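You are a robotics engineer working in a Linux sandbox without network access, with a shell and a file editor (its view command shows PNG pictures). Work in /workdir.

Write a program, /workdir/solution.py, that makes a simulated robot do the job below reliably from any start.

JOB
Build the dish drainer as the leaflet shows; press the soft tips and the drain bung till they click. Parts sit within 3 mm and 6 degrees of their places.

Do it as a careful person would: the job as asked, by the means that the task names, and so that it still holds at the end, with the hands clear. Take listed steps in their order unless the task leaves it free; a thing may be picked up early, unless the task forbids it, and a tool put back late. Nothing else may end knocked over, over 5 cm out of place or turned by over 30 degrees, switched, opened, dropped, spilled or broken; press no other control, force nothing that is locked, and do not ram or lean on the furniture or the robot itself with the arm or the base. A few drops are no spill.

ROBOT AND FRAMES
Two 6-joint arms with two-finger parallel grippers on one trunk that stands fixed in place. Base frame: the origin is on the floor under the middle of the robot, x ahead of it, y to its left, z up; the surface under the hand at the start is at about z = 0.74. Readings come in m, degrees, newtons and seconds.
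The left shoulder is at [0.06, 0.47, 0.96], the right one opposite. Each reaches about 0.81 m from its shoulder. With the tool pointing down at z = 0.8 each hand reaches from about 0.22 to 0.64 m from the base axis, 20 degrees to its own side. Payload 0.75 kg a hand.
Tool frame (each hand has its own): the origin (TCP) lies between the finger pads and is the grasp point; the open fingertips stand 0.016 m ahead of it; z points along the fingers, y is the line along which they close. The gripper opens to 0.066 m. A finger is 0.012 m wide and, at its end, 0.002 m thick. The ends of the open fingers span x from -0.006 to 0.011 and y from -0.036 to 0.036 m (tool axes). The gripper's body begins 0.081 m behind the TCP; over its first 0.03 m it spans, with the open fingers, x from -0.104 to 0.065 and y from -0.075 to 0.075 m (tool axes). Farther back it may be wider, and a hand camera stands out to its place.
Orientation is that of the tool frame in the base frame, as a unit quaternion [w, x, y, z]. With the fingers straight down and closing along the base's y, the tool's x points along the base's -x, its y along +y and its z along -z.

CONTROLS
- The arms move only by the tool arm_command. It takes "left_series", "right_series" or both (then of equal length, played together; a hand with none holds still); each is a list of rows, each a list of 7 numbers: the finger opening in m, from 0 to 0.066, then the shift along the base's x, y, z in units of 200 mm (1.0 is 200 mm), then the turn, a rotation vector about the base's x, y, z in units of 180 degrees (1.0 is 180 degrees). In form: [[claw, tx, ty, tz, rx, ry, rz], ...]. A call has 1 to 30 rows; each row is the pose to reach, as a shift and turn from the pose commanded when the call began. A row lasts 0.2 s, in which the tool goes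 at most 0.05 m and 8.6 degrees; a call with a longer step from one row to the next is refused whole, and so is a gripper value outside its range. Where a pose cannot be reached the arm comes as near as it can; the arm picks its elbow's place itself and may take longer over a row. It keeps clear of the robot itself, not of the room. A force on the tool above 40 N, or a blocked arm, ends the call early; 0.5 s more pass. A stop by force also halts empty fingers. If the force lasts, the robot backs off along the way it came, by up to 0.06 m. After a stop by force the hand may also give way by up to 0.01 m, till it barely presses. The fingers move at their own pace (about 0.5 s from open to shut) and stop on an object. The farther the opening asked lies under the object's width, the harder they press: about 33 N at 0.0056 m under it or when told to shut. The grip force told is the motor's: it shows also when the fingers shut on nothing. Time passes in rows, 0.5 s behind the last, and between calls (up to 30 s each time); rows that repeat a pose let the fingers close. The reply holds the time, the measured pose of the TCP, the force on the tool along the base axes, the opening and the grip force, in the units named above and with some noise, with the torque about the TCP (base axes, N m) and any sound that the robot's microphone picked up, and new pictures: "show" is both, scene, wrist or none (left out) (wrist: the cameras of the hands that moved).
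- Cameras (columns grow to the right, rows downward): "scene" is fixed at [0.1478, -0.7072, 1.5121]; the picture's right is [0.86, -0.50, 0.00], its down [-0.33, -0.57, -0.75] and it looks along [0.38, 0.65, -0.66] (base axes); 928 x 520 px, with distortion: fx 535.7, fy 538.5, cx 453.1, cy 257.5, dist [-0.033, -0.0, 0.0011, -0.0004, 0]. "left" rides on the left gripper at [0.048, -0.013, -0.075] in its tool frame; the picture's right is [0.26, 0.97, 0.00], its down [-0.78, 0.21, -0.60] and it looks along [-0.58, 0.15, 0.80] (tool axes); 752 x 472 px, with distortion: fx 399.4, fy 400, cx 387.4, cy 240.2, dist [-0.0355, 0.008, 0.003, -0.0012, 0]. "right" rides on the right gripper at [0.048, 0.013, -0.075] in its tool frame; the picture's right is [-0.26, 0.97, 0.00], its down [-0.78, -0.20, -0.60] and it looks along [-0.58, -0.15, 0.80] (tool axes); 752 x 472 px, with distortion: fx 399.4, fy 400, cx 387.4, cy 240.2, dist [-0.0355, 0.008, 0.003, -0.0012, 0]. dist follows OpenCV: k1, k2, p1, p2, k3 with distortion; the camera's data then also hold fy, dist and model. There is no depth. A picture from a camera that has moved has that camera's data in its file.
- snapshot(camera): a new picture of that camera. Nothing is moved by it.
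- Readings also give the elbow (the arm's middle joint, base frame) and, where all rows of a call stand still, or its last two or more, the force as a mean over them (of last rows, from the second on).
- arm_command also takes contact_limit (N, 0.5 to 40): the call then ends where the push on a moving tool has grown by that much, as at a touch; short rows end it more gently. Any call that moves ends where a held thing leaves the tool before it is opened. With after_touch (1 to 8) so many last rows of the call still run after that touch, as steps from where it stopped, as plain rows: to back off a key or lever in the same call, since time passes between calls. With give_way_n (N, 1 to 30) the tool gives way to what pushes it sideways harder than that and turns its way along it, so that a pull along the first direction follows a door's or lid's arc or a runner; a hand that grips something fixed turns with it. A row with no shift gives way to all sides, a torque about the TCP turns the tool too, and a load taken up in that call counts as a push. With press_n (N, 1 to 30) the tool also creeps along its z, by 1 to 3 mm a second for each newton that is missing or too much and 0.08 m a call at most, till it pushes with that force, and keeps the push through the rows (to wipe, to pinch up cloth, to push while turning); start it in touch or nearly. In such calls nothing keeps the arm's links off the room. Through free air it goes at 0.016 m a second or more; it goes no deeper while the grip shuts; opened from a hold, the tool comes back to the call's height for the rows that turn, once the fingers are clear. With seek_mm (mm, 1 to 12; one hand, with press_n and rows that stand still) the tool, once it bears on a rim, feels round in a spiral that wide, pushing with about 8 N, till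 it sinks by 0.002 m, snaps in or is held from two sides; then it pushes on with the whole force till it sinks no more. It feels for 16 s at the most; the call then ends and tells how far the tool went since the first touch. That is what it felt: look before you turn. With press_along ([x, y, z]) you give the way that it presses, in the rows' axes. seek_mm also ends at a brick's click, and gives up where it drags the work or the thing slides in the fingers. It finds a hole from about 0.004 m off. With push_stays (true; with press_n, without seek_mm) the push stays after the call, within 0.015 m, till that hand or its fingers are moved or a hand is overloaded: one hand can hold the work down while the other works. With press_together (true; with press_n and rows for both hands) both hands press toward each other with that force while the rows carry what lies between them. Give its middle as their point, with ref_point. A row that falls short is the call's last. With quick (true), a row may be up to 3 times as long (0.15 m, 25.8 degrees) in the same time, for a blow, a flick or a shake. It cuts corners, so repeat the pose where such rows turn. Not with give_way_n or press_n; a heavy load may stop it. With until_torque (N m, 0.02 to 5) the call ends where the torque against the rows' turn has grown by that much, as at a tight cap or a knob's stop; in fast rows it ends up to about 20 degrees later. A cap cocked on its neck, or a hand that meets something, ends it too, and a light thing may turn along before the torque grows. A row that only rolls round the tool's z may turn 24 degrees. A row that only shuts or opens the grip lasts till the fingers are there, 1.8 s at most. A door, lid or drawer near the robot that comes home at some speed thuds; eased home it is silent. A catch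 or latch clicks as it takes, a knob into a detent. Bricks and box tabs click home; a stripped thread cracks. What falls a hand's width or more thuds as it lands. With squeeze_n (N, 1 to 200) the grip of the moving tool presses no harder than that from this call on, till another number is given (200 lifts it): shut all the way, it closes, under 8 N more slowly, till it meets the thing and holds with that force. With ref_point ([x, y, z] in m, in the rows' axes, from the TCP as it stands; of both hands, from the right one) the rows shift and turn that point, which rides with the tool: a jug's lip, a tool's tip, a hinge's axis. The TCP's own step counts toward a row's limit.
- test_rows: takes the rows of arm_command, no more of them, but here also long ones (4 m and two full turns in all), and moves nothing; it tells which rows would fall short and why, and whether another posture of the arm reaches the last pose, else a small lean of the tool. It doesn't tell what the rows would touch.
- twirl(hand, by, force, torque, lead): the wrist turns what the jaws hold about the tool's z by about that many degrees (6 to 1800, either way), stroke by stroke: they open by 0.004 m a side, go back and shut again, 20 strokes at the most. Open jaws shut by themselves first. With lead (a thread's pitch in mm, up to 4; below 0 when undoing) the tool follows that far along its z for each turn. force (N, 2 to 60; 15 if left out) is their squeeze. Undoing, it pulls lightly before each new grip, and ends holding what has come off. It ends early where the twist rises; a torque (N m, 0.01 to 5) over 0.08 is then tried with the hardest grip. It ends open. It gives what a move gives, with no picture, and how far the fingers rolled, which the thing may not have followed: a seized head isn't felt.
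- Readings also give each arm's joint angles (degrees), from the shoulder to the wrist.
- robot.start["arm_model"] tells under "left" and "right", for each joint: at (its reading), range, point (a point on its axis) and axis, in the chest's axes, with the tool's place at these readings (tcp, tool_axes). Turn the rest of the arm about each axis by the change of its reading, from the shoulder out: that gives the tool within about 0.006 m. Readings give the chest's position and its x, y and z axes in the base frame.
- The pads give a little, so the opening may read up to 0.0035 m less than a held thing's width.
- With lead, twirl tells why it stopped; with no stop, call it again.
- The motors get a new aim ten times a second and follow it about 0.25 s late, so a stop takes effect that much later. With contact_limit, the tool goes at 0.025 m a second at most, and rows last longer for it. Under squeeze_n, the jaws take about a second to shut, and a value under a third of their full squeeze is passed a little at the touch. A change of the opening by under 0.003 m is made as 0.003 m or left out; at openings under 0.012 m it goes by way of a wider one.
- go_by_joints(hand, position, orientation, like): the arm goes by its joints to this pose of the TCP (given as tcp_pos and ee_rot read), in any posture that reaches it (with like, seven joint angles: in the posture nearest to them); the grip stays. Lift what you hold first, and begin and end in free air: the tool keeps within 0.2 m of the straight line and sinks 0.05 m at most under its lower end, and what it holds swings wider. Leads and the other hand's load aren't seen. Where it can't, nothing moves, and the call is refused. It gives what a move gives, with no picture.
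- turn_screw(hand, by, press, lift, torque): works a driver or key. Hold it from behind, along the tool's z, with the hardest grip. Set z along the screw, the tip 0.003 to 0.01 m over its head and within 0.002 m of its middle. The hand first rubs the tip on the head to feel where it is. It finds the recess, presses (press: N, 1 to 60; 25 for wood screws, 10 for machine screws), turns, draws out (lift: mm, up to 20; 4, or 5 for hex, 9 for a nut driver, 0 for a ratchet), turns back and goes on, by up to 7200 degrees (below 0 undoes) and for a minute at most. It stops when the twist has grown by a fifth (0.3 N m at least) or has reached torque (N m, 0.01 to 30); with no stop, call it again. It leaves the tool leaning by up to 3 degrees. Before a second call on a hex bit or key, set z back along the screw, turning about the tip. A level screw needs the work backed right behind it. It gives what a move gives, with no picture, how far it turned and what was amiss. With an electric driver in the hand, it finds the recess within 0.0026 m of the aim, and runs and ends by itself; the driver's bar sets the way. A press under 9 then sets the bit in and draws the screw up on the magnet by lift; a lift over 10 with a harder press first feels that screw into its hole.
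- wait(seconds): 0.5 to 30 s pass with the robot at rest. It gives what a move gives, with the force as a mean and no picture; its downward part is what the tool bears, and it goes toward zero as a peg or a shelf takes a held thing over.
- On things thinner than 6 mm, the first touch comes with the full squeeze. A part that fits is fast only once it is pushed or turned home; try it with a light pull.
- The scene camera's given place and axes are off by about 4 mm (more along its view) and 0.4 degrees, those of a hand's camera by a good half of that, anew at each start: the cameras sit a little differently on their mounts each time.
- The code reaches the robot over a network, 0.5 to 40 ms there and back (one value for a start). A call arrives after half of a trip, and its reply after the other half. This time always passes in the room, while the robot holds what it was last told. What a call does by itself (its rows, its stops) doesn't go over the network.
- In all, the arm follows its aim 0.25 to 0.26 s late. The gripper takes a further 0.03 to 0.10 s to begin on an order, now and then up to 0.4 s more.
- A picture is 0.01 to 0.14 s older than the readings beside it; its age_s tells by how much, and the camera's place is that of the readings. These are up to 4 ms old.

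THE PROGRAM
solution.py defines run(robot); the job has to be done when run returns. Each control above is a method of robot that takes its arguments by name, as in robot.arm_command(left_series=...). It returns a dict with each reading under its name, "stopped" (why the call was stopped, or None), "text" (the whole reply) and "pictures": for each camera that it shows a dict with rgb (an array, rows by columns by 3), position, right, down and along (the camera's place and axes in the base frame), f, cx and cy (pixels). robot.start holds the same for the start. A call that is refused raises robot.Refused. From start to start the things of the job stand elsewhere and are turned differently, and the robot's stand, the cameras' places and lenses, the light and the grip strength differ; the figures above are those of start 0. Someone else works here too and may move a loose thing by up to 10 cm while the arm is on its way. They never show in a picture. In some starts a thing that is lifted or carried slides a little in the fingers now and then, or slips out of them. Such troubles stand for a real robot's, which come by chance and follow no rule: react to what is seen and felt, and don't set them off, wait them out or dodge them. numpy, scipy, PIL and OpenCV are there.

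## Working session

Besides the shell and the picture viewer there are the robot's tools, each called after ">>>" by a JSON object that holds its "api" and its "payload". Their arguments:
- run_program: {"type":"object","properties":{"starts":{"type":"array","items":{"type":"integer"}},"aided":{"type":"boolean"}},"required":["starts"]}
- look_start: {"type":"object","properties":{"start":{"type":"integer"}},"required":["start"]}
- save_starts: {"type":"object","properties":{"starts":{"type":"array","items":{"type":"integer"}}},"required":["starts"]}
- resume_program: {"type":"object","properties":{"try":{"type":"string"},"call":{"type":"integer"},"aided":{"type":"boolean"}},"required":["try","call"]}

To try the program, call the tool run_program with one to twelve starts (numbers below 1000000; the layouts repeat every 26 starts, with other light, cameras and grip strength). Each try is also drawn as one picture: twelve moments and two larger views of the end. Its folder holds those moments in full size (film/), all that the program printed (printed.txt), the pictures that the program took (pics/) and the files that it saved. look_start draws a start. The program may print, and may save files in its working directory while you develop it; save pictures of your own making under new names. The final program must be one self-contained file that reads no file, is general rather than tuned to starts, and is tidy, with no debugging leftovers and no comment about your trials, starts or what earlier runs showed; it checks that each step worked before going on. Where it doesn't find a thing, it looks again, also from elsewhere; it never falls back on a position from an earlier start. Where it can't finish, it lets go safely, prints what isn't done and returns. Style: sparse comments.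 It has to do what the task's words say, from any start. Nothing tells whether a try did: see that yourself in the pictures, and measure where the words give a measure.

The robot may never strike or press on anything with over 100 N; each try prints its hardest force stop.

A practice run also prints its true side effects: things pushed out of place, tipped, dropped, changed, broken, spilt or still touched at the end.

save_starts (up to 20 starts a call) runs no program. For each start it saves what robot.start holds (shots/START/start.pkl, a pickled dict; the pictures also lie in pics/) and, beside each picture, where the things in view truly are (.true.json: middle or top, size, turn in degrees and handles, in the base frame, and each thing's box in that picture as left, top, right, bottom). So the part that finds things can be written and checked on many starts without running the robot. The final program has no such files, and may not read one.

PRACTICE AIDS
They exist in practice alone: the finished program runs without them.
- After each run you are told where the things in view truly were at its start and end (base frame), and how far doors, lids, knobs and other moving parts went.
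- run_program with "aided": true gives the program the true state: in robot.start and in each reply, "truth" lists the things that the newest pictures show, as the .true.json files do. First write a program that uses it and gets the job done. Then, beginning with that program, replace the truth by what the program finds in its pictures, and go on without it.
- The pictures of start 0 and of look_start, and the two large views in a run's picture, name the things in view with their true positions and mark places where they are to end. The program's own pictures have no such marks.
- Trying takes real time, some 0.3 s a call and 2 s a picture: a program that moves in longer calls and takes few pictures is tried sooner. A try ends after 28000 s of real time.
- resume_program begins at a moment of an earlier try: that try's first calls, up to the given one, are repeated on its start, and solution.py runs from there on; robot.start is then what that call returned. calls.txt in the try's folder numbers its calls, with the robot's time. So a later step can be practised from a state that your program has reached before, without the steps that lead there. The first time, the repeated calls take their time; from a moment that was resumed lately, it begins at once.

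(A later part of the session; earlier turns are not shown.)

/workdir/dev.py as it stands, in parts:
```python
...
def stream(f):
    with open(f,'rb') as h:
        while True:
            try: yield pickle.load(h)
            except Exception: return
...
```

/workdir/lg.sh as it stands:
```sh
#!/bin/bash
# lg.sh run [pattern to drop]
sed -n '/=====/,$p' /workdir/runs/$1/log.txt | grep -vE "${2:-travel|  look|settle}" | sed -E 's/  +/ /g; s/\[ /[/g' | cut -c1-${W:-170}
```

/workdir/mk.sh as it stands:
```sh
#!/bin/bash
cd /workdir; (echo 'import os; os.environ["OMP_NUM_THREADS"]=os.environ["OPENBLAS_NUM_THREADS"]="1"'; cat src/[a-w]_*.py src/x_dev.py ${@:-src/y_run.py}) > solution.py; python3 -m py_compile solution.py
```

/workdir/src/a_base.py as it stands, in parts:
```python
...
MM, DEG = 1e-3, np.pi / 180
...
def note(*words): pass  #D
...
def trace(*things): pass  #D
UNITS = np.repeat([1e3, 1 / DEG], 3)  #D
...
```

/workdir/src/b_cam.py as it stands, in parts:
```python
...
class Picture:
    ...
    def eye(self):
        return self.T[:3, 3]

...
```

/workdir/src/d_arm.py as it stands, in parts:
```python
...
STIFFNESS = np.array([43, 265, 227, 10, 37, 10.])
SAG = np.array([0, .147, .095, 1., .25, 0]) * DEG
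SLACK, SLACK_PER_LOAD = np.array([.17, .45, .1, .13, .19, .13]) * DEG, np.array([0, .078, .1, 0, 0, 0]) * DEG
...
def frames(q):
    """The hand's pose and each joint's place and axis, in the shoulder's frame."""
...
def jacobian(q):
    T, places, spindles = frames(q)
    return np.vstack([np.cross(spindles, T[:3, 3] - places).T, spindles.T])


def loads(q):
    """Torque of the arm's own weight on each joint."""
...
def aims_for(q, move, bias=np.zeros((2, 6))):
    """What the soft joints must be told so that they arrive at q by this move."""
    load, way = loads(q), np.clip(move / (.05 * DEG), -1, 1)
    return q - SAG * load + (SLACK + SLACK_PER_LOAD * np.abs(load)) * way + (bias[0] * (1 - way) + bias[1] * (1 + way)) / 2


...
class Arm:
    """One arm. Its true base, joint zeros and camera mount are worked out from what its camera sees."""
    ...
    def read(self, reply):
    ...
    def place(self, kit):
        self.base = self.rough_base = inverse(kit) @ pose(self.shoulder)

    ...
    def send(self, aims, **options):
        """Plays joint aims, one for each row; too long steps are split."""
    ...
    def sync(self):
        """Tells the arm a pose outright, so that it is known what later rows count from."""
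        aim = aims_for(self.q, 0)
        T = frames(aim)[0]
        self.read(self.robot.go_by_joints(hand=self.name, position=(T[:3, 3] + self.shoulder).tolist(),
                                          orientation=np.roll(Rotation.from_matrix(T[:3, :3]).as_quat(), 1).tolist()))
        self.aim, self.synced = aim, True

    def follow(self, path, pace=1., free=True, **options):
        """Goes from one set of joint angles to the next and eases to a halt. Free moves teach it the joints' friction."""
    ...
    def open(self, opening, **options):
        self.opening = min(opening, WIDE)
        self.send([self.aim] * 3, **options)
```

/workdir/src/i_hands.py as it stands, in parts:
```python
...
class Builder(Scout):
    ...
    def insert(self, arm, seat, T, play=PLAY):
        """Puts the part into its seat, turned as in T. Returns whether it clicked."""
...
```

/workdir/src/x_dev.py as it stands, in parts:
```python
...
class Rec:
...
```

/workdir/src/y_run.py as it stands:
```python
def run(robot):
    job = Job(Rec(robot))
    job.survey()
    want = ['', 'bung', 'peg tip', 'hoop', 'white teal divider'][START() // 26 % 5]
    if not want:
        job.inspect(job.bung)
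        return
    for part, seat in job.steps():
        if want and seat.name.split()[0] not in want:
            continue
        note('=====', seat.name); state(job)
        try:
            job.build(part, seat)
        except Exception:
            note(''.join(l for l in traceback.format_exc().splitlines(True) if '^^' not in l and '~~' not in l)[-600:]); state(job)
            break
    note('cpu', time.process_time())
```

View /workdir/start0/pics/000_scene.png

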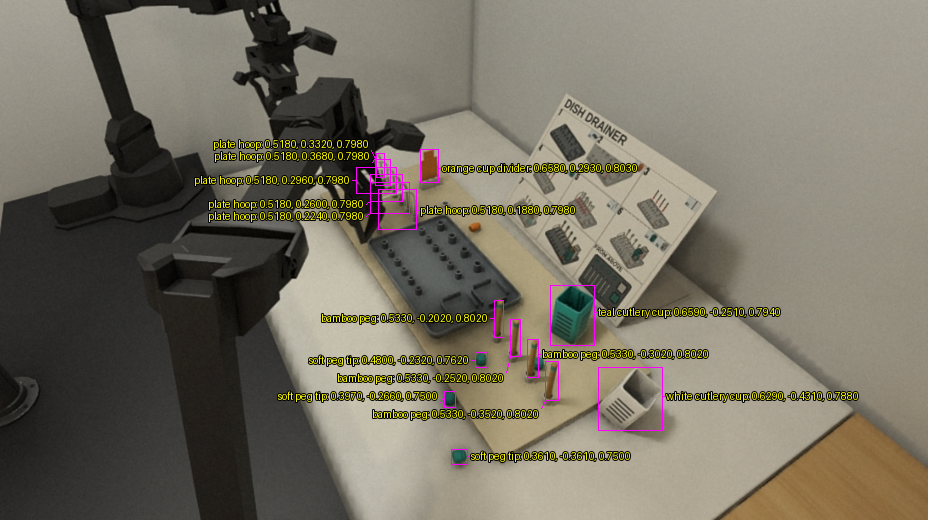

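```bash
cd /workdir; cat extra.json; ls runs/014_start112 runs/014_start52; ./lg.sh 014_start112 | head -80
```

```text
{"0": {"bung": [0.1373, 0.0858, -2.971534031997737]}, "1": {"bung": [0.1184, 0.4162, -2.8166875355246743]}, "2": {}, "3": {"bung": [-0.0894090889104536, 0.3577411430922294]}, "4": {}, "5": {"bung": [0.1419853197355228, 0.24788193443064085]}, "6": {"bung": [-0.07059454284160074, 0.40238485359328013]}, "7": {"bung": [0.1197, 0.3983, -2.3774678762164063]}, "8": {"bung": [-0.0868, 0.2915, 2.0701430484750265]}, "9": {"bung": [0.17315, 0.25446, -2.9500909351201745]}, "10": {"bung": [-0.1378, -0.0179, -0.1717601513282033]}, "11": {"bung": [-0.05246622993523641, 0.41938949717664065]}, "12": {"bung": [0.002838443468759072, 0.39615875248197013]}, "13": {"bung": [-0.13450924619691107, 0.1588334383556938]}, "14": {"bung": [0.15735, 0.2175, 2.753692695861861]}, "15": {"bung": [-0.0353, 0.395, 1.4204248987877621]}, "16": {"bung": [-0.09714821164280954, 0.22503399677948474]}, "17": {"bung": [0.1864087746863364, 0.3615704146784875]}, "18": {"bung": [0.104, 0.2616, 2.920763883860445]}, "19": {"bung": [0.2147020198413425, 0.3278855624682607]}, "20": {"bung": [0.1973, 0.2849, -2.5787244207416826]}, "21": {"bung": [0.1799195235394252, 0.12690442193027884]}, "22": {"bung": [-0.0959, 0.3522, -1.5707963267948966]}, "23": {"bung": [0.17002907577433768, 0.23582040527990122]}, "24": {"bung": [0.17111855706299595, 0.1756357954425567]}, "25": {"bung": [0.17339331067805144, 0.22682568892925564]}}runs/014_start112:
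calls.txt
dump.pkl
film
film.png
log.txt
pics
printed.txt
replies.pkl
solution.py
states.pkl
trace.pkl

runs/014_start52:
calls.txt
dump.pkl
film
film.png
log.txt
pics
printed.txt
replies.pkl
solution.py
states.pkl
trace.pkl
23 66| ===== white cup
25 81| inspect white cup [128.06 -198.98 54.88] [0. 0. 1.] share 0.87 rival 0.00 1
25 81| PICK white cup right 0.8 [28.18 51.63 58.88 -20.12 40.14 33.45] [-0.57 0. -0.82] [-0.98 0. 78.64]
27 88| confirm white cup share 0.84 support 57 [0.39 -0.03 -0.57 0.15 0.26 0.41]
36 99| grasp white cup right width 50.9 [0.49 -0.15 -0.62 -0.02 0.19 -0.15]
38 102| NEXT seat 0.4
41 111| measure white cup share 0.82 support 135 [0.03 1.61 -0.66 -1.78 0.03 -0.27] [0.13 0.19 0.12 0.23 0.13 0.2 ]
47 119| sink 11.0 height 11.4 [-0.32 0.46] False 0.0509
48 120| sink 8.0 height 8.6 [-0.18 0.33] False 0.0509
49 122| sink 5.0 height 6.4 [0.2 1.34] False 0.0509
50 123| sink 1.4 height 4.3 [0.42 1.63] False 0.0509
51 125| sink force 4 [-1.7, -3.5, 4.6] None height -0.0 [-1.27 0.53] False 0.0509
56 131| check white cup share 0.90 support 101 [-0.35 -0.15 -0.53 0.62 -0.35 -0.3 ] [0.41 0.49 0.18 0.28 0.26 0.88]
56 131| ===== teal cup
58 138| ribs [[0.13384276843500775, 0.1834722859414133], [0.014387548270264955, 0.016466326063033096]]
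58 138| inspect teal cup [136.77 -387.08 54.46] [-0. 0. 1.] share 0.72 rival 0.00 2.3306328140746264
58 138| PICK teal cup right 0.7 [11.09 50.85 55.79 -11.73 58.23 35.46] [-0.34 0. -0.94] [-0.77 0. 78.66]
60 144| confirm teal cup share 0.87 support 70 [-0.88 0.09 -1.05 0.48 0.83 -1.21]
64 150| grasp teal cup right width 50.9 [2.09 -0.3 -0.42 0.02 -0.27 -0.11]
66 154| NEXT seat 0.3
69 161| measure teal cup share 0.64 support 121 [-2.08 0.82 0.3 -0.58 -0.53 -0.12] [0.14 0.25 0.1 0.22 0.11 0.22]
75 169| sink 11.0 height 10.8 [-1.88 -1.39] False 0.0509
76 170| sink 8.0 height 9.0 [-1.51 -0.13] False 0.0509
77 172| sink 5.0 height 5.8 [-1.09 0.34] False 0.0509
78 173| sink 1.4 height 3.2 [-0.99 0.8 ] False 0.0509
79 174| sink 0.0 height 0.9 [-0.28 0.3 ] False 0.0509
80 176| sink force 4 [10.4, 9.8, 11.7] None height -0.4 [-0.12 0.47] False 0.0509
85 182| check teal cup share 0.80 support 90 [0.34 -1.34 -0.94 1.03 -0.49 0.01] [0.41 0.6 0.16 0.27 0.31 0.89]
85 182| ===== divider
85 182| Traceback (most recent call last):
 File "solution.py", line 1989, in run
 job.build(part, seat)
 File "solution.py", line 1907, in build
 raise Trouble(f'the {part.shape.name} cannot be taken')
<run_path>.Trouble: the divider cannot be taken

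85 182| cpu 12.007973649
```

```bash
cd /workdir; W=110 ./lg.sh 014_start34 | grep -E "sink|=====|!!"; W=110 ./lg.sh 014_start60 | grep -E "sink|=====|!!" | sed -n '1,14p;44,120p'
```

```text
23 64| ===== bung
45 113| sink 5.9 height 4.9 [0.29 1.28] False 0.0166
46 114| sink 2.9 height 3.6 [0.23 0.28] False 0.0166
47 116| sink 0.0 height 1.0 [0.05 0.08] False 0.0166
48 117| sink force 4 [-6.0, 13.0, 11.3] None height 0.6 [0.09 -0.42] False 0.0166
49 118| !! snap
49 118| sink force 8 [-2.6, 7.4, 14.2] None height -0.2 [-0.94 -0.68] True 0.0166
23 67| ===== peg 2
40 104| sink 19.4 height 19.1 [-0.66 0.18] False 0.0086
41 105| sink 16.4 height 16.5 [0.32 -0.61] False 0.0086
42 107| sink 13.4 height 13.6 [0.05 -0.49] False 0.0086
43 108| sink 9.8 height 10.7 [0.29 -0.49] False 0.0086
44 110| sink 4.0 height 4.8 [-0.01 -0.76] False 0.0086
45 111| sink 0.0 height -0.4 [-0.45 -1.16] False 0.0086
46 113| sink force 4 [-2.2, -5.1, 7.8] None height -0.7 [-0.08 0.15] False 0.0086
51 120| ===== peg 3
73 152| sink 19.4 height 14.0 [-2.02 -1.63] False 0.0086
74 154| sink 16.4 height 13.4 [-1.04 -1.13] False 0.0086
75 155| sink 13.4 height 9.4 [-0.99 -1.24] False 0.0086
76 156| sink 9.8 height 9.2 [-1.14 -1.01] False 0.0086
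77 158| sink 4.0 height 0.5 [-1.61 -0.75] False 0.0086
219 402| sink force 4 [-17.5, -14.1, 8.1] None height -0.3 [-1. -0.05] False 0.0176
220 404| !! snap
220 404| sink force 8 [-1.5, -0.3, 14.0] None height -1.5 [-0.92 -1.55] True 0.0176
225 410| ===== tip
267 498| sink 12.0 height 11.1 [0.72 -0.98] False 0.0178
268 499| sink 9.0 height 9.3 [0.18 -0.69] False 0.0178
269 500| sink 6.0 height 5.6 [-0.43 -0.1 ] False 0.0178
270 502| sink 2.4 height 2.6 [-1.53 1.04] False 0.0178
271 504| sink 0.0 height 0.9 [-1.16 0.12] False 0.0178
272 505| sink force 4 [-10.8, 7.6, 6.1] None height 0.2 [-1.58 -0.39] False 0.0178
273 506| !! snap
273 506| sink force 8 [16.0, -11.4, 15.3] None height -1.0 [-2.09 -1.17] True 0.0176
278 512| ===== tip
302 562| sink 12.0 height 10.8 [0.56 -0.12] False 0.0176
303 563| sink 9.0 height 5.3 [0.19 -0.62] False 0.0176
304 564| sink 6.0 height 6.7 [0.53 0.07] False 0.0176
305 566| sink 2.4 height 3.7 [1.07 0.6 ] False 0.0176
306 567| sink 0.0 height 0.1 [0.69 0.37] False 0.0176
307 568| sink force 4 [18.8, 13.6, 12.4] None height -0.7 [1.02 0.16] False 0.0176
308 570| !! snap
308 570| sink force 8 [-6.2, -4.2, 12.3] None height -1.5 [-0. -0.9] True 0.0176
```

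```bash
cd /workdir; cat > t.py <<'E'
from dev import *
np.set_printoptions(precision=2,suppress=True,linewidth=200,formatter={'float':lambda v:'%5.2f'%v})
T=[t for t in stream('runs/014_start60/trace.pkl') if 62<=t[0]<=77 or 296<=t[0]<=306]
for n,name,free,q0,q1,meant,aim,q,bias in T:
    print(n,name[0],int(free),'want',(q1-q0)/DEG,'made',(q-q0)/DEG,'spring',(aim-q+SAG*loads(q))/DEG)
print((SLACK+SLACK_PER_LOAD*np.abs(loads(q)))/DEG, loads(q), q/DEG)
E
python3 t.py
```

```text
63 r 0 want [-0.01 -0.70 -0.11  0.57  0.42 -0.89] made [-0.02 -0.67 -0.32  0.81  0.45 -1.12] spring [ 0.05 -1.28 -0.23  0.02  0.25  0.41]
64 r 1 want [ 0.03 -3.92 -1.08  3.21  2.61 -4.86] made [ 0.11 -3.84 -1.21  3.09  2.61 -4.59] spring [ 0.05 -1.33 -0.33  0.39  0.27 -0.08]
68 r 1 want [ 0.10  0.82  1.85 -0.99 -3.40  0.09] made [ 0.16  1.39  1.07 -0.51 -2.41  0.01] spring [ 0.03  1.14  0.99 -0.33 -1.04  0.26]
69 r 1 want [-0.06 -0.38  0.98 -0.44 -1.38  0.03] made [-0.00 -0.80  2.43 -1.09 -2.48  0.50] spring [-0.14 -1.16 -0.47  0.31  0.31 -0.27]
70 r 1 want [-0.05  0.42 -1.45  0.64  1.10 -0.47] made [-0.02 -0.00 -0.91  0.18  0.49 -0.01] spring [-0.18  1.55 -1.61  0.26  0.88 -0.46]
71 r 1 want [-0.04  0.42 -0.54  0.46  0.61 -0.46] made [-0.04  0.20 -0.50  0.81  0.60 -0.99] spring [-0.14  1.77 -1.23 -0.10  0.79  0.07]
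72 r 1 want [ 0.01  0.22 -0.04 -0.36  0.00  0.53] made [ 0.00  0.39 -0.76  0.21  0.54 -0.08] spring [-0.05  1.60 -0.34 -0.26  0.03  0.41]
73 r 0 want [ 0.01  0.03  0.91 -0.53 -0.93  0.57] made [ 0.03  0.01  1.80 -0.60 -1.39  0.79] spring [-0.08  1.53 -0.91 -0.19  0.77  0.18]
74 r 0 want [-0.02  0.23 -0.72  0.11  0.08 -0.27] made [ 0.03  0.26 -0.35 -0.21 -0.04  0.10] spring [-0.16  1.57 -0.84  0.23  0.32 -0.30]
75 r 0 want [-0.05  0.19 -0.21  0.37 -0.25 -0.42] made [-0.01  0.52 -0.31  0.01 -0.02  0.01] spring [-0.20  1.27 -0.37  0.26  0.07 -0.36]
76 r 0 want [-0.03 -0.07  0.28  0.41 -0.67 -0.49] made [-0.01 -0.00  0.04  0.20 -0.06 -0.21] spring [-0.16 -1.23  0.23  0.12 -0.31 -0.21]
77 r 0 want [-0.02  0.38  0.49  0.29 -1.31 -0.38] made [ 0.00  0.58  0.55  0.41 -1.14 -0.50] spring [-0.13  1.40 -0.07 -0.21  0.14  0.19]
297 r 1 want [ 0.21  1.70 -1.19 -1.88  0.34  0.52] made [ 0.29  1.80 -1.46 -2.31  0.33  0.89] spring [ 0.06  1.50 -0.61 -0.03  0.35  0.18]
298 r 1 want [-0.08  0.01  0.64  0.46 -0.46 -0.41] made [-0.07 -0.00  0.50  0.12 -0.70 -0.19] spring [-0.17  0.45  0.40  0.21 -0.11 -0.25]
299 r 1 want [-0.01  0.02  0.13  0.34  0.23 -0.22] made [ 0.00 -0.00  0.32  0.58  0.14 -0.51] spring [-0.07  0.58  0.21 -0.04  0.44  0.04]
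300 r 1 want [-0.01  0.02 -0.19 -0.25  0.10  0.29] made [-0.01  0.01 -0.39 -0.09  0.50  0.31] spring [-0.07  0.70 -0.41 -0.19  0.04  0.16]
301 r 1 want [-0.00  0.01  0.20 -0.15 -0.41 -0.02] made [ 0.00 -0.01  0.08 -0.21 -0.22 -0.00] spring [-0.06  0.44  0.34 -0.12 -0.29  0.06]
302 r 0 want [-0.00  0.14  0.48  0.09 -0.65 -0.06] made [-0.02  0.12  0.79  0.02 -1.11  0.01] spring [-0.04  1.51  0.03  0.02  0.17 -0.03]
303 r 0 want [ 0.02  0.14  0.02  0.09  0.01 -0.11] made [-0.01  0.47  0.00 -0.01 -0.09 -0.02] spring [ 0.01  1.17  0.17  0.07 -0.01 -0.05]
304 r 0 want [ 0.02 -0.21  0.34  0.13 -0.36 -0.13] made [-0.00 -0.01 -0.19  0.11  0.02  0.02] spring [ 0.03 -1.60  0.87 -0.01 -0.67 -0.11]
305 r 0 want [ 0.03 -0.03  0.90  0.06 -0.91 -0.19] made [ 0.03 -0.10  0.93  0.00 -1.27 -0.02] spring [ 0.01 -0.49  0.31  0.02  0.07 -0.14]
306 r 0 want [-0.00  0.19  0.20  0.08  0.02 -0.20] made [ 0.03  0.22  0.18 -0.08 -0.22  0.01] spring [-0.08  1.46  0.36  0.12  0.17 -0.18]
[ 0.17  1.39  0.58  0.13  0.19  0.13] [ 0.00 12.05  4.80 -0.06  0.42  0.00] [37.66 57.04 40.18  5.33 50.77 -12.59]
```

```bash
cd /workdir; cat > old/y_exp1.py <<'E'
def run(robot):
    robot = Rec(robot)
    arm = Arm(robot, 'right'); arm.place(np.eye(4)); arm.sync()
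    rng = np.random.default_rng(1)
    def direct(aim):
        T = frames(aim)[0]
        like = np.insert(aim * [-arm.side, 1, 1, -arm.side, 1, -arm.side] / DEG, 2, 0)
        r = robot.go_by_joints(hand=arm.name, position=(T[:3, 3] + arm.shoulder).tolist(), orientation=np.roll(Rotation.from_matrix(T[:3, :3]).as_quat(), 1).tolist(), like=like.tolist())
        arm.read(r); arm.aim = aim
        return r
    for q in (np.array([-10, 40, 28, 5, 60, -10]) * DEG, np.array([-10, 25, 60, 5, 70, -10]) * DEG):
        for mode in 'ab':
            arm.follow([q], .7); arm.bias[:] = 0
            rng = np.random.default_rng(1)
            for i in range(14):
                d = rng.normal(size=6) * .5 * DEG + (q - arm.q) * .3
                q0 = arm.q; aim = aims_for(q0 + d, d)
                if mode == 'a': arm.send(np.vstack([aims_for(q0, d), aims_for(q0 + d / 2, d), aim, aim]))
                else: r = direct(aim)
                note(mode, 'want', d / DEG, 'err', (arm.q - q0 - d) / DEG)
    note(r['text'])
E
./mk.sh old/y_exp1.py
```

```text
(no output)
```

>>> {"api": "run_program", "payload": {"starts": [0]}}

```text
start 0: the program ran to its end; ended at 71 s after 61 calls; force stops 0; side effects: none; picture: runs/015_start0/film.png
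truly, at the start (base frame, m): plate hoop middle [0.518, 0.368, 0.798], turned -90.0 degrees; plate hoop middle [0.518, 0.332, 0.798], turned -90.0 degrees; plate hoop middle [0.518, 0.296, 0.798], turned -90.0 degrees; plate hoop middle [0.518, 0.26, 0.798], turned -90.0 degrees; plate hoop middle [0.518, 0.224, 0.798], turned -90.0 degrees; plate hoop middle [0.518, 0.188, 0.798], turned -90.0 degrees; bamboo peg middle [0.533, -0.202, 0.802], turned 90.0 degrees; bamboo peg middle [0.533, -0.252, 0.802], turned 90.0 degrees; bamboo peg middle [0.533, -0.302, 0.802], turned 90.0 degrees; bamboo peg middle [0.533, -0.352, 0.802], turned 90.0 degrees; white cutlery cup middle [0.629, -0.431, 0.788], turned -73.0 degrees; teal cutlery cup middle [0.659, -0.251, 0.794], turned 108.0 degrees; orange cup divider middle [0.658, 0.293, 0.803], turned -90.0 degrees; soft peg tip middle [0.361, -0.361, 0.75], turned -105.0 degrees; soft peg tip middle [0.397, -0.266, 0.75], turned -93.0 degrees; soft peg tip middle [0.48, -0.232, 0.762], turned 151.0 degrees
truly, at the end (base frame, m): plate hoop middle [0.518, 0.368, 0.798], turned -90.0 degrees; plate hoop middle [0.518, 0.332, 0.798], turned -90.0 degrees; plate hoop middle [0.518, 0.296, 0.798], turned -90.0 degrees; plate hoop middle [0.518, 0.26, 0.798], turned -90.0 degrees; plate hoop middle [0.518, 0.224, 0.798], turned -90.0 degrees; plate hoop middle [0.518, 0.188, 0.798], turned -90.0 degrees; bamboo peg middle [0.533, -0.202, 0.802], turned 90.0 degrees; bamboo peg middle [0.533, -0.302, 0.802], turned 90.0 degrees; bamboo peg middle [0.533, -0.352, 0.802], turned 90.0 degrees; white cutlery cup middle [0.629, -0.431, 0.788], turned -73.0 degrees; orange cup divider middle [0.658, 0.293, 0.803], turned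 -90.0 degrees; soft peg tip middle [0.361, -0.361, 0.75], turned -105.0 degrees; soft peg tip middle [0.397, -0.266, 0.75], turned -93.0 degrees; soft peg tip middle [0.561, -0.289, 0.762], turned -173.0 degrees; orange drain bung middle [0.665, 0.089, 0.761], turned -81.0 degrees; drainer base middle [0.528, 0.003, 0.765], turned -90.0 degrees
```

```bash
cd /workdir; cut -c1-130 runs/015_start0/log.txt | sed -E 's/  +/ /g' | head -58
```

```text
3 8| a want [ 0.2 0.29 0.37 -0.72 0.39 0.25] err [-0.1 0.11 0.42 0.31 -0.01 -0.26]
4 10| a want [-0.27 0.05 0.15 0.2 -0.16 0.3 ] err [-0.07 0.27 0.14 0.09 -0.04 -0.1 ]
5 11| a want [-0.27 -0.42 -0.36 0.27 -0.1 -0.18] err [ 0.02 0.1 -0.65 0.03 0.1 -0.11]
6 12| a want [-0.22 -0.37 0.19 -0.26 0.53 0.56] err [-0.11 -0.08 0.54 0.08 -0.03 -0.35]
7 14| a want [-1.08 -1.05 -0.12 -0.28 -0.16 0.1 ] err [-0.04 -0.22 -0.04 -0.04 -0.18 -0.01]
8 15| a want [ 1.67 -0.28 -0.18 1.05 0.16 0.29] err [ 0.05 0.11 -0.48 -0.05 0.38 -0.01]
9 16| a want [-0.16 -0.5 0.29 -0.22 -0.94 -0.46] err [-0.16 -0.16 0.52 -0.2 -0.27 -0.12]
10 18| a want [ 0.15 0.05 -0.08 -0.1 0.05 -0.2 ] err [-0.05 0.93 -1.73 -0.1 1.15 0.09]
11 19| a want [ 0.46 0.68 0.67 -0.5 0.04 -0.16] err [-0.01 -0.06 0.73 0.12 -0.24 -0.23]
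12 20| a want [ 0.46 -0.49 0.55 0.02 -0.89 0.05] err [ 0.05 0.25 -0.05 -0.12 0.59 0.05]
13 22| a want [-0.1 0.25 -0.55 -0.5 -0.08 -0.06] err [-0.14 0.87 -1.64 -0.1 0.67 -0.15]
14 23| a want [ 0.06 0.16 -0.23 0.36 0.26 0.09] err [ 0.06 0.01 0.03 0.02 -0.12 0.11]
15 24| a want [-0.5 0.11 0.78 0.57 -0.57 -0.56] err [ 0.04 -0.25 0.87 0.05 -0.46 -0.02]
16 26| a want [-0.01 -0.45 0.55 0.03 -0.9 -0.24] err [-0.01 0.45 -0.62 -0.24 0.94 0.22]
18 28| b want [ 0.15 0.51 -0.01 -0.62 0.6 0.25] err [-0.04 0.03 -0.37 0.13 -0.11 -0.24]
19 28| b want [-0.33 0.23 0.12 0.32 0.01 0.3 ] err [ 0. 0.37 0.15 -0.13 0.34 -0.11]
20 29| b want [-0.33 -0.33 -0.38 0.42 -0.09 -0.18] err [-0.05 -0.3 0.35 0.18 -0.43 -0.21]
21 30| b want [-0.24 -0.19 -0.13 -0.2 0.7 0.59] err [-0.16 -0.5 0.19 0.3 -0.63 -0.48]
22 31| b want [-1.08 -0.8 -0.24 -0.3 0.14 0.16] err [-0.04 0.04 -0.36 -0.11 0.33 0.11]
23 32| b want [ 1.67 -0.18 -0.16 1.05 0.21 0.3 ] err [ 0.06 0.27 -1.12 -0.24 0.52 0.1 ]
24 32| b want [-0.17 -0.48 0.5 -0.16 -0.94 -0.49] err [-0.03 0.15 -0.03 0.06 0.33 -0.22]
25 33| b want [ 0.11 -0.03 0.22 -0.13 -0.13 -0.19] err [-0.01 -0.19 0.27 -0.06 -0.27 -0.19]
26 34| b want [ 0.41 0.96 0.28 -0.53 0.34 -0.07] err [-0.04 0.73 -0.99 0.11 0.86 -0.03]
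27 35| b want [ 0.44 -0.53 0.79 -0.01 -1.01 0.05] err [ 0. 0.17 0.6 0.04 -0.03 -0.14]
28 35| b want [-0.1 0.25 -0.57 -0.56 0.03 0. ] err [-0.02 -0.34 0.58 -0.04 -0.53 0.09]
29 36| b want [ 0.02 0.52 -0.91 0.3 0.69 0.06] err [-0.04 0.68 -1.36 0.29 0.85 0.03]
30 37| b want [-0.49 0.16 0.72 0.45 -0.56 -0.56] err [ 0.04 -0.37 1.08 -0.04 -0.52 -0.04]
31 38| b want [-0.01 -0.38 0.44 -0.03 -0.88 -0.24] err [-0.07 0.13 0.15 -0.29 0.29 0.14]
33 41| a want [ 0.13 0.41 0.21 -0.6 0.37 0.19] err [ 0.04 0.09 0.32 -0.01 -0.15 -0.07]
34 43| a want [-0.36 0.14 0.06 0.38 -0.13 0.21] err [-0.07 0.22 0.35 0.11 -0.14 -0.04]
35 44| a want [-0.33 -0.34 -0.48 0.39 -0.04 -0.26] err [-0.1 0. -0.21 0.29 0.03 -0.11]
36 45| a want [-0.23 -0.29 -0.03 -0.25 0.59 0.5 ] err [-0.06 -0.1 0.01 -0.03 -0.01 -0.02]
37 47| a want [-1.11 -0.99 -0.12 -0.24 -0.13 -0.04] err [ 0.01 -0.04 -0.39 -0.05 0.03 0.06]
38 48| a want [ 1.64 -0.29 -0.07 1.08 0.12 0.18] err [ 0.04 -0.14 -0.24 0.13 0.09 0.12]
39 49| a want [-0.18 -0.43 0.3 -0.25 -0.88 -0.59] err [-0.06 0.12 -0.29 -0.16 0.29 0.07]
40 51| a want [ 0.11 0.01 0.16 -0.13 -0.07 -0.34] err [ 0.02 -0.01 0.08 0.03 0.12 0.14]
41 52| a want [ 0.41 0.93 0.3 -0.56 0.26 -0.28] err [ 0.05 0.21 0.08 -0.13 0.2 0.1 ]
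42 53| a want [ 0.41 -0.39 0.48 0.05 -0.87 -0.13] err [-0.03 0.2 -0.39 0.17 0.45 -0.05]
43 55| a want [-0.11 0.34 -0.49 -0.56 -0.02 -0.15] err [-0.1 0.2 -0.27 0.04 0.08 -0.06]
44 56| a want [ 0.04 0.42 -0.6 0.28 0.48 -0.01] err [ 0.1 0.27 -0.48 -0.06 0.36 0.02]
45 57| a want [-0.53 0.21 0.67 0.53 -0.56 -0.6 ] err [-0.05 0.32 -0.13 0.05 0.17 -0.03]
46 59| a want [-0. -0.55 0.77 0. -1.09 -0.27] err [-0.01 0.06 -0.07 -0.01 0.11 -0.24]
48 61| b want [ 0.19 0.4 0.17 -0.65 0.46 0.26] err [-0.02 -0.06 0.32 0.04 -0.28 -0.15]
49 61| b want [-0.3 0.18 0.04 0.33 -0.03 0.28] err [ 0.08 0.14 0. -0.11 0.09 -0.18]
50 62| b want [-0.33 -0.29 -0.4 0.42 -0.04 -0.17] err [-0.06 0.18 -0.32 0.2 -0.06 -0. ]
51 63| b want [-0.24 -0.3 0.07 -0.2 0.62 0.53] err [ 0.02 0.06 -0.16 -0.12 0.26 -0.02]
52 64| b want [-1.14 -1.04 0. -0.18 -0.19 -0.02] err [-0.06 0.13 0.02 0.06 0.11 -0.02]
53 64| b want [ 1.64 -0.38 -0.1 1.09 0.05 0.22] err [ 0.07 -0.16 0.07 -0.27 -0.17 0.12]
54 65| b want [-0.19 -0.49 0.18 -0.12 -0.85 -0.56] err [-0. 0.07 -0.07 -0.15 0.27 0.26]
55 66| b want [ 0.09 -0.01 0.01 -0.05 -0.04 -0.38] err [ 0.04 -0.04 0.08 -0.16 -0.08 0.26]
56 67| b want [ 0.38 0.92 0.2 -0.44 0.34 -0.34] err [-0.03 -0.02 0.2 0.12 -0.06 -0.05]
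57 68| b want [ 0.42 -0.33 0.38 0.05 -0.73 -0.13] err [ 0.08 -0.07 0.14 -0.05 -0.06 0.13]
58 68| b want [-0.14 0.46 -0.73 -0.49 0.23 -0.2 ] err [ 0.03 0.21 -0.38 -0.08 0.28 0.1 ]
59 69| b want [-0.02 0.5 -0.73 0.36 0.59 -0.09] err [ 0.01 0.17 -0.12 -0.33 0.12 0.1 ]
60 70| b want [-0.54 0.3 0.48 0.67 -0.41 -0.68] err [-0.03 -0.04 0.28 -0.02 -0.1 0.08]
61 71| b want [-0.02 -0.38 0.51 0.13 -0.9 -0.36] err [ 0.02 0.37 -0.12 -0.01 0.38 -0.12]
61 71| time: 70.6
left_tcp_pos: [0.3099, 0.1733, 1.0788]
```

```bash
cd /workdir; cat > t.py <<'E'
from dev import *
import re
np.set_printoptions(precision=2,suppress=True,linewidth=200,formatter={'float':lambda v:'%5.2f'%v})
R=list(stream('runs/015_start0/replies.pkl'))
class Rb: pass
rb=Rb(); rb.start=R[0][2]; A=Arm(rb,'right')
L={int(l.split()[0]):l for l in open('runs/015_start0/log.txt') if 'want' in l}
for n,(name,kw,r) in enumerate(R):
    A.read(r)
    if n in L and n<32:
        want,err=[np.array(x.split(),float)*DEG for x in re.findall(r'\[(.*?)\]',L[n])]
        e=jacobian(A.q)@err
        print(n,'cart',e*UNITS, 'pos', (np.array(kw['position'])*1e3%1) if 'position' in kw else '', 'q3 %.1f'%(A.q[2]/DEG))
print(R[20][2]['text'])
print(R[12][2]['text'])
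E
python3 t.py
```

```text
3 cart [ 0.16 -0.27 -4.38  0.17  0.48  0.18] pos  q3 28.1
4 cart [ 0.71 -0.70 -4.12  0.07  0.35  0.02] pos  q3 28.4
5 cart [ 0.28  0.30  3.48 -0.14 -0.44  0.11] pos  q3 27.4
6 cart [-0.50 -0.98 -3.04 -0.12  0.43  0.14] pos  q3 28.1
7 cart [-0.45 -0.53  3.36 -0.13 -0.42 -0.06] pos  q3 28.0
8 cart [-0.35  0.57  1.28 -0.07  0.02  0.07] pos  q3 27.3
9 cart [-0.37 -2.48 -1.38 -0.25  0.13 -0.19] pos  q3 28.1
10 cart [ 0.57 -0.83 -1.02  0.00  0.36 -0.05] pos  q3 26.3
11 cart [ 0.24  0.17 -4.14  0.01  0.42  0.16] pos  q3 27.7
12 cart [-0.41  0.38 -4.19  0.04  0.80  0.02] pos  q3 28.2
13 cart [ 1.18 -2.10  0.30 -0.25 -0.07 -0.04] pos  q3 26.0
14 cart [ 0.39  0.69 -0.01  0.10 -0.09 -0.01] pos  q3 25.8
15 cart [ 0.12  0.54 -2.39  0.07  0.15  0.03] pos  q3 27.5
16 cart [-0.62 -0.60 -3.22  0.06  0.79 -0.16] pos  q3 27.4
18 cart [ 0.39 -0.16  2.79 -0.14 -0.45  0.15] pos [ 0.82  0.28  0.50] q3 28.2
19 cart [ 0.22 -0.39 -6.44 -0.06  0.88  0.05] pos [ 0.05  0.95  0.69] q3 28.5
20 cart [-0.10 -0.10  2.09 -0.05 -0.39  0.11] pos [ 0.93  0.67  0.98] q3 28.4
21 cart [-0.47 -1.01  6.23 -0.26 -0.94  0.19] pos [ 0.30  0.18  0.87] q3 28.5
22 cart [-0.67 -0.62  1.32 -0.02  0.02 -0.12] pos [ 0.77  0.84  0.23] q3 27.9
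23 cart [-0.23  0.10  3.80 -0.21 -0.29 -0.05] pos [ 0.34  0.20  0.40] q3 26.6
24 cart [-0.16 -0.08 -2.43 -0.06  0.45  0.15] pos [ 0.22  0.87  0.98] q3 27.1
25 cart [-0.15 -0.32  0.91 -0.23 -0.17  0.05] pos [ 0.64  0.99  0.38] q3 27.6
26 cart [ 0.60 -0.11 -3.40  0.15  0.58  0.09] pos [ 0.09  0.31  0.43] q3 26.9
27 cart [ 0.52  0.03 -6.45  0.05  0.73  0.10] pos [ 0.38  0.82  0.14] q3 28.3
28 cart [-0.12 -0.41  1.03  0.00 -0.29 -0.13] pos [ 0.39  0.20  0.88] q3 28.3
29 cart [ 0.52  0.46  0.02  0.29  0.12  0.12] pos [ 0.14  0.76  0.65] q3 26.0
30 cart [-0.21  0.31 -2.43 -0.02  0.19  0.00] pos [ 0.93  0.31  0.43] q3 27.8
31 cart [-0.51 -1.58 -3.54 -0.06  0.60 -0.24] pos [ 0.64  0.88  0.79] q3 28.4
time: 29.2
left_tcp_pos: [0.3099, 0.1733, 1.0789]
left_ee_rot: [-0.003, -0.001, 1.0, 0.003]
left_wrist_force: [-0.1, 0.7, -0.5]
left_ft_torque: [0.02, -0.02, 0.02]
left_width: 0.0659
left_grip_force: 0.1
left_joint angles: [49.9, 6.0, 0.0, 78.9, 0.0, 95.6, 50.0]
left_elbow: [0.118, 0.401, 1.252]
right_tcp_pos: [0.7262, -0.5777, 1.1365]
right_ee_rot: [0.435, 0.006, 0.9, -0.034]
right_wrist_force: [9.2, -1.8, -1.0]
right_ft_torque: [0.05, 0.38, -0.02]
right_width: 0.0659
right_grip_force: 0.0
right_joint angles: [-10.5, 40.2, 0.0, 28.5, 5.2, 59.9, -10.3]
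right_elbow: [0.295, -0.5139, 1.151]
chest position: [0.0, -0.0, 0.96]
chest axes: [[1.0, 0.0, 0.0], [0.0, 1.0, 0.0], [0.0, 0.0, 1.0]]
time: 20.4
left_tcp_pos: [0.3098, 0.1733, 1.0789]
left_ee_rot: [-0.003, -0.001, 1.0, 0.003]
left_wrist_force: [0.3, 0.1, -0.4]
left_ft_torque: [0.03, -0.09, 0.03]
left_width: 0.0659
left_grip_force: 0.2
left_joint angles: [49.9, 6.0, 0.0, 78.9, 0.0, 95.6, 50.0]
left_elbow: [0.118, 0.401, 1.252]
right_tcp_pos: [0.7243, -0.5672, 1.143]
right_ee_rot: [0.436, -0.005, 0.899, -0.035]
right_wrist_force: [10.5, -2.4, -0.2]
right_ft_torque: [0.05, 0.24, 0.06]
right_width: 0.0659
right_grip_force: 0.0
right_joint angles: [-9.6, 39.6, 0.0, 28.2, 4.8, 60.6, -10.6]
right_elbow: [0.2941, -0.5091, 1.1529]
right joints allow a turn about the tool's z of: [180.0, -160.0]
chest position: [0.0, -0.0, 0.96]
chest axes: [[1.0, 0.0, 0.0], [0.0, 1.0, 0.0], [0.0, 0.0, 1.0]]
```

```bash
cd /workdir; cat > t.py <<'E'
from dev import *
np.set_printoptions(precision=2,suppress=True,linewidth=200,formatter={'float':lambda v:'%5.2f'%v})
runs=glob.glob('runs/014_*')
for gain in (0,.15,.3,.5,1):
    E=[[] for _ in range(6)]; X=[[] for _ in range(6)]
    for r in runs:
        B={'left':np.zeros((2,6)),'right':np.zeros((2,6))}
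        for n,name,free,q0,q1,meant,aim,q,bias in stream(r+'/trace.pkl'):
            if not free: continue
            sp=aim-aims_for(q,meant)
            for j in range(6):
                if abs(meant[j])>.05*DEG and (q-q0)[j]*np.sign(meant[j])>.06*DEG:
                    w=int(meant[j]>0); E[j].append(sp[j]-B[name][w,j]); B[name][w,j]+=gain*E[j][-1]
                    X[j].append((np.sign(meant[j]),loads(q)[j],(aim-q)[j]/DEG,abs(q-q0)[j]/DEG))
    print(gain,np.array([np.std(e) for e in E])/DEG,np.array([np.median(np.abs(e)) for e in E])/DEG,[len(e) for e in E])
for j in range(6):
    x=np.array(X[j]); 
    for sel,t in ((x[:,3]<1,'small'),(x[:,3]>=1,'large')):
        y=x[sel]; A=np.c_[y[:,0],y[:,0]*np.abs(y[:,1]),y[:,1]]
        if j in(0,3,5): A=A[:,[0,2]]
        c=np.linalg.lstsq(A,y[:,2],rcond=None)[0]; print(j+1,t,len(y),np.round(c,3).tolist(),'rms %.2f'%np.std(y[:,2]-A@c),'load %.1f+-%.1f'%(y[:,1].mean(),y[:,1].std()))
E
python3 t.py
```

```text
0 [ 0.10  0.18  0.37  0.30  0.26  0.28] [ 0.07  0.10  0.19  0.21  0.16  0.17] [129, 161, 172, 172, 175, 167]
0.15 [ 0.09  0.18  0.35  0.30  0.26  0.28] [ 0.06  0.10  0.18  0.18  0.15  0.16] [129, 161, 172, 172, 175, 167]
0.3 [ 0.09  0.18  0.35  0.31  0.26  0.29] [ 0.07  0.10  0.17  0.19  0.14  0.16] [129, 161, 172, 172, 175, 167]
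0.5 [ 0.09  0.19  0.35  0.33  0.28  0.30] [ 0.06  0.11  0.17  0.19  0.14  0.18] [129, 161, 172, 172, 175, 167]
1 [ 0.11  0.21  0.40  0.40  0.33  0.37] [ 0.07  0.12  0.21  0.25  0.20  0.21] [129, 161, 172, 172, 175, 167]
1 small 99 [0.128, 0.0] rms 0.08 load 0.0+-0.0
1 large 30 [0.143, 0.0] rms 0.11 load 0.0+-0.0
2 small 83 [0.328, 0.088, -0.149] rms 0.19 load 10.6+-1.4
2 large 78 [0.153, 0.11, -0.151] rms 0.16 load 9.9+-1.4
3 small 112 [0.227, 0.035, -0.117] rms 0.32 load 4.1+-0.7
3 large 60 [0.413, -0.02, -0.107] rms 0.35 load 3.9+-0.9
4 small 116 [0.155, -0.441] rms 0.28 load 0.1+-0.2
4 large 56 [0.024, -0.688] rms 0.23 load 0.2+-0.3
5 small 101 [0.167, 0.117, -0.301] rms 0.23 load 0.0+-0.4
5 large 74 [0.201, 0.121, -0.232] rms 0.29 load 0.0+-0.3
6 small 115 [0.185, 0.0] rms 0.27 load 0.0+-0.0
6 large 52 [0.114, 0.0] rms 0.27 load 0.0+-0.0
```

```bash
cd /workdir; cat > old/y_exp2.py <<'E'
def run(robot):
    robot = Rec(robot)
    arm = Arm(robot, 'right'); arm.place(np.eye(4)); arm.sync()
    q = np.array([-10, 35, 45, 5, 65, -10]) * DEG
    arm.follow([q], .7); arm.bias[:] = 0
    for j, step in ((0, .025), (4, .08), (2, .04), (3, .08)):
        d = np.eye(6)[j] * DEG
        arm.follow([q - d], .3); arm.bias[:] = 0
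        aim = arm.aim + d * 2
        arm.send([aim, aim]); q0 = arm.q
        out = []
        for i in range(1, 19):
            arm.send([aim + d * step * i] * 2)
            out.append((arm.q - q0) / DEG)
        note('joint', j + 1, 'step', step); note(np.array(out).T[[j] + [k for k in (1, 2, 4) if k != j]])
E
./mk.sh old/y_exp2.py
```

```text
(no output)
```

>>> {"api": "run_program", "payload": {"starts": [0]}}

```text
start 0: the program ran to its end; ended at 83 s after 82 calls; force stops 0; side effects: none; picture: runs/016_start0/film.png
truly, at the start (base frame, m): plate hoop middle [0.518, 0.368, 0.798], turned -90.0 degrees; plate hoop middle [0.518, 0.332, 0.798], turned -90.0 degrees; plate hoop middle [0.518, 0.296, 0.798], turned -90.0 degrees; plate hoop middle [0.518, 0.26, 0.798], turned -90.0 degrees; plate hoop middle [0.518, 0.224, 0.798], turned -90.0 degrees; plate hoop middle [0.518, 0.188, 0.798], turned -90.0 degrees; bamboo peg middle [0.533, -0.202, 0.802], turned 90.0 degrees; bamboo peg middle [0.533, -0.252, 0.802], turned 90.0 degrees; bamboo peg middle [0.533, -0.302, 0.802], turned 90.0 degrees; bamboo peg middle [0.533, -0.352, 0.802], turned 90.0 degrees; white cutlery cup middle [0.629, -0.431, 0.788], turned -73.0 degrees; teal cutlery cup middle [0.659, -0.251, 0.794], turned 108.0 degrees; orange cup divider middle [0.658, 0.293, 0.803], turned -90.0 degrees; soft peg tip middle [0.361, -0.361, 0.75], turned -105.0 degrees; soft peg tip middle [0.397, -0.266, 0.75], turned -93.0 degrees; soft peg tip middle [0.48, -0.232, 0.762], turned 151.0 degrees
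truly, at the end (base frame, m): plate hoop middle [0.518, 0.368, 0.798], turned -90.0 degrees; plate hoop middle [0.518, 0.332, 0.798], turned -90.0 degrees; plate hoop middle [0.518, 0.296, 0.798], turned -90.0 degrees; plate hoop middle [0.518, 0.26, 0.798], turned -90.0 degrees; plate hoop middle [0.518, 0.224, 0.798], turned -90.0 degrees; plate hoop middle [0.518, 0.188, 0.798], turned -90.0 degrees; bamboo peg middle [0.533, -0.202, 0.802], turned 90.0 degrees; bamboo peg middle [0.533, -0.352, 0.802], turned 90.0 degrees; white cutlery cup middle [0.629, -0.431, 0.788], turned -73.0 degrees; teal cutlery cup middle [0.659, -0.251, 0.794], turned 108.0 degrees; orange cup divider middle [0.658, 0.293, 0.803], turned -90.0 degrees; soft peg tip middle [0.361, -0.361, 0.75], turned -105.0 degrees; soft peg tip middle [0.48, -0.232, 0.762], turned 151.0 degrees; orange drain bung middle [0.665, 0.089, 0.761], turned -81.0 degrees; drainer base middle [0.528, 0.003, 0.765], turned -90.0 degrees
```

```bash
cd /workdir; sed -E 's/  +/ /g' runs/016_start0/log.txt
```

```text
22 25| joint 1 step 0.025
22 25| [[ 0.07 0.07 0.17 0.18 0.28 0.29 0.29 0.3 0.31 0.44 0.44 0.46 0.5 0.55 0.6 0.6 0.64 0.67]
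 [-0.03 -0.07 -0.15 -0.17 -0.18 -0.21 -0.23 -0.25 -0.29 -0.28 -0.29 -0.36 -0.41 -0.41 -0.44 -0.47 -0.5 -0.53]
 [ 0.01 0.04 0.08 0.09 0.13 0.13 0.12 0.12 0.15 0.1 0.09 0.22 0.23 0.24 0.28 0.31 0.37 0.42]
 [ 0.03 0.03 0.02 0.03 0.02 0.03 0.03 0.04 0.04 0.09 0.09 0.01 0.04 0.05 0. 0. -0.03 0.03]]
42 45| joint 5 step 0.08
42 45| [[ 0.11 0.08 0.11 0.03 0.05 0.02 0.7 0.77 0.75 0.71 0.68 0.68 0.82 0.78 0.78 1.4 1.39 1.38]
 [ 0.03 0.03 0.06 0.02 0.03 0.02 0.25 0.28 0.28 0.27 0.25 0.27 0.3 0.27 0.29 0.38 0.37 0.37]
 [-0.09 -0.1 -0.17 -0.07 -0.05 0.02 -0.29 -0.39 -0.4 -0.36 -0.29 -0.29 -0.35 -0.29 -0.28 -0.48 -0.48 -0.49]]
62 64| joint 3 step 0.04
62 64| [[ 0.03 0.09 0.13 0.14 0.13 0.16 0.24 0.27 0.53 0.82 0.91 0.75 0.72 0.66 0.75 0.75 0.83 0.84]
 [-0.01 -0.04 -0.07 -0.08 -0.09 -0.12 -0.16 -0.19 -0.23 -0.26 -0.31 -0.26 -0.28 -0.26 -0.32 -0.33 -0.38 -0.39]
 [ 0.03 0.02 0.02 0.03 0.03 0.07 0.06 0.06 0.05 -0.05 -0.08 0.37 0.36 0.34 0.27 0.27 0.21 0.22]]
82 83| joint 4 step 0.08
82 83| [[ 0.03 0.42 0.42 0.42 0.42 0.98 1. 1. 0.99 1. 0.99 1.01 1.79 1.79 1.79 1.79 1.79 1.79]
 [ 0.01 0.01 0.02 0.03 0.03 0.04 0.08 0.09 0.08 0.07 0.07 0.12 0.12 0.17 0.13 0.15 0.16 0.15]
 [-0. -0.02 -0.01 -0.02 0.02 0.08 0.06 0.07 0.1 0.16 0.2 0.11 0.1 0.01 0.09 0.07 0.07 0.13]
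 [-0.02 -0.02 -0.02 -0.04 -0.09 -0.15 -0.14 -0.13 -0.1 -0.13 -0.19 -0.11 -0.11 -0.08 -0.13 -0.12 -0.12 -0.16]]
```

```bash
cd /workdir; cat > t.py <<'E'
from dev import *
np.set_printoptions(precision=2,suppress=True,linewidth=200,formatter={'float':lambda v:'%5.2f'%v})
R=list(stream('runs/016_start0/replies.pkl'))
class Rb: pass
rb=Rb(); rb.start=R[0][2]; A=Arm(rb,'right')
Q=[];S=[]
for n,(name,kw,r) in enumerate(R):
    A.read(r); Q.append(A.q/DEG); S.append(jacobian(A.q).T@np.r_[r['right_wrist_force'],r['right_ft_torque']]/STIFFNESS/DEG)
Q=np.array(Q);S=np.array(S)
for j,e in ((0,22),(4,42),(2,62),(3,82)):
    print('joint',j+1)
    for k in sorted({j,1,2}):
        print(' q%d'%(k+1),Q[e-18:e+1,k]-Q[e-18,k]); print(' target',(Q-S)[e-18:e+1,k]-(Q-S)[e-18,k],'spring0 %.2f'%-S[e-18,k])
E
python3 t.py | sed -E 's/  +/ /g'
```

```text
joint 1
 q1 [ 0.00 0.07 0.07 0.17 0.18 0.28 0.29 0.29 0.30 0.31 0.44 0.44 0.46 0.50 0.55 0.60 0.60 0.64 0.67]
 target [ 0.00 -0.25 0.16 -0.05 -0.30 0.23 -0.09 0.21 0.84 0.16 0.11 -0.09 0.79 1.11 1.04 0.09 0.83 0.95 1.21] spring0 0.61
 q2 [ 0.00 -0.03 -0.07 -0.15 -0.17 -0.18 -0.21 -0.23 -0.25 -0.29 -0.28 -0.29 -0.36 -0.41 -0.41 -0.44 -0.47 -0.50 -0.53]
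 target [ 0.00 -0.03 -0.26 0.10 -0.02 -0.23 -0.36 -0.44 -0.30 -0.15 -0.50 -0.39 -0.20 -0.11 0.01 0.03 -0.16 -0.04 0.06] spring0 -0.08
 q3 [ 0.00 0.01 0.04 0.08 0.09 0.13 0.13 0.12 0.12 0.15 0.10 0.09 0.22 0.23 0.24 0.28 0.31 0.37 0.42]
 target [ 0.00 -0.07 -0.19 0.49 0.38 0.06 -0.18 -0.23 -0.02 0.22 -0.21 -0.10 0.58 0.68 0.83 0.95 0.80 1.03 1.20] spring0 0.59
joint 5
 q2 [ 0.00 0.03 0.03 0.06 0.02 0.03 0.02 0.25 0.28 0.28 0.27 0.25 0.27 0.30 0.27 0.29 0.38 0.37 0.37]
 target [ 0.00 0.12 0.20 0.28 0.97 1.19 1.14 0.24 0.31 0.53 1.20 1.07 1.43 0.53 1.34 1.25 0.35 0.65 0.71] spring0 -0.71
 q3 [ 0.00 -0.09 -0.10 -0.17 -0.07 -0.05 0.02 -0.29 -0.39 -0.40 -0.36 -0.29 -0.29 -0.35 -0.29 -0.28 -0.48 -0.48 -0.49]
 target [ 0.00 0.09 0.16 0.24 1.79 1.98 2.13 -0.35 -0.34 -0.14 1.35 1.31 1.76 0.20 1.54 1.50 -0.58 0.10 0.16] spring0 -1.59
 q5 [ 0.00 0.11 0.08 0.11 0.03 0.05 0.02 0.70 0.77 0.75 0.71 0.68 0.68 0.82 0.78 0.78 1.40 1.39 1.38]
 target [ 0.00 0.84 1.09 1.81 8.17 8.43 9.05 0.25 0.87 1.48 7.89 7.61 9.04 3.41 8.41 8.44 0.79 3.93 4.19] spring0 -7.30
joint 3
 q2 [ 0.00 -0.01 -0.04 -0.07 -0.08 -0.09 -0.12 -0.16 -0.19 -0.23 -0.26 -0.31 -0.26 -0.28 -0.26 -0.32 -0.33 -0.38 -0.39]
 target [ 0.00 -0.03 -0.16 -0.26 -0.68 -0.63 -0.78 -0.17 -0.33 -0.24 -0.28 -0.42 -1.73 -1.69 -1.28 -0.51 -0.87 -0.50 -0.62] spring0 0.52
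 q3 [ 0.00 0.03 0.09 0.13 0.14 0.13 0.16 0.24 0.27 0.53 0.82 0.91 0.75 0.72 0.66 0.75 0.75 0.83 0.84]
 target [ 0.00 -0.07 -0.16 -0.17 -0.90 -0.87 -0.93 0.05 -0.02 0.47 0.81 0.80 -1.83 -1.77 -1.37 0.29 -0.33 0.39 0.23] spring0 1.47
joint 4
 q2 [ 0.00 0.01 0.01 0.02 0.03 0.03 0.04 0.08 0.09 0.08 0.07 0.07 0.12 0.12 0.17 0.13 0.15 0.16 0.15]
 target [ 0.00 0.01 0.35 0.39 0.37 0.52 0.69 0.66 0.74 0.71 0.60 0.59 0.32 0.07 0.13 0.48 0.37 0.39 0.66] spring0 -0.23
 q3 [ 0.00 -0.00 -0.02 -0.01 -0.02 0.02 0.08 0.06 0.07 0.10 0.16 0.20 0.11 0.10 0.01 0.09 0.07 0.07 0.13]
 target [ 0.00 0.03 0.57 0.59 0.52 0.97 1.22 1.11 1.27 1.20 1.24 1.21 0.52 -0.05 -0.13 0.59 0.50 0.50 1.26] spring0 -0.70
 q4 [ 0.00 0.03 0.42 0.42 0.42 0.42 0.98 1.00 1.00 0.99 1.00 0.99 1.01 1.79 1.79 1.79 1.79 1.79 1.79]
 target [ 0.00 -0.19 -1.13 -0.83 -0.73 -0.51 -0.01 0.26 -0.39 0.65 -0.21 0.08 -0.38 0.49 0.57 0.19 0.78 1.06 1.08] spring0 0.78
```

```bash
cd /workdir; cat > old/y_exp3.py <<'E'
def run(robot):
    robot = Rec(robot)
    arm = Arm(robot, 'right'); arm.place(np.eye(4)); arm.sync()
    q = np.array([-10, 35, 45, 5, 65, -10]) * DEG
    arm.follow([q], .7); arm.bias[:] = 0
    for kick in (2, 8):
      for j, step in ((0, .025), (4, .08), (3, .08)):
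        d = np.eye(6)[j] * DEG
        arm.follow([q - d], .3); arm.bias[:] = 0
        aim = arm.aim + d * 2
        arm.send([aim, aim]); q0 = arm.q
        out = []
        for i in range(1, 15):
            a = aim + d * step * i
            arm.send([a + np.eye(6)[5] * kick * DEG, a, a])
            out.append((arm.q - q0) / DEG)
        note('kick', kick, 'joint', j + 1, 'step', step); note(np.array(out).T[[j] + [k for k in (1, 2, 5) if k != j]])
E
./mk.sh old/y_exp3.py
```

```text
(no output)
```

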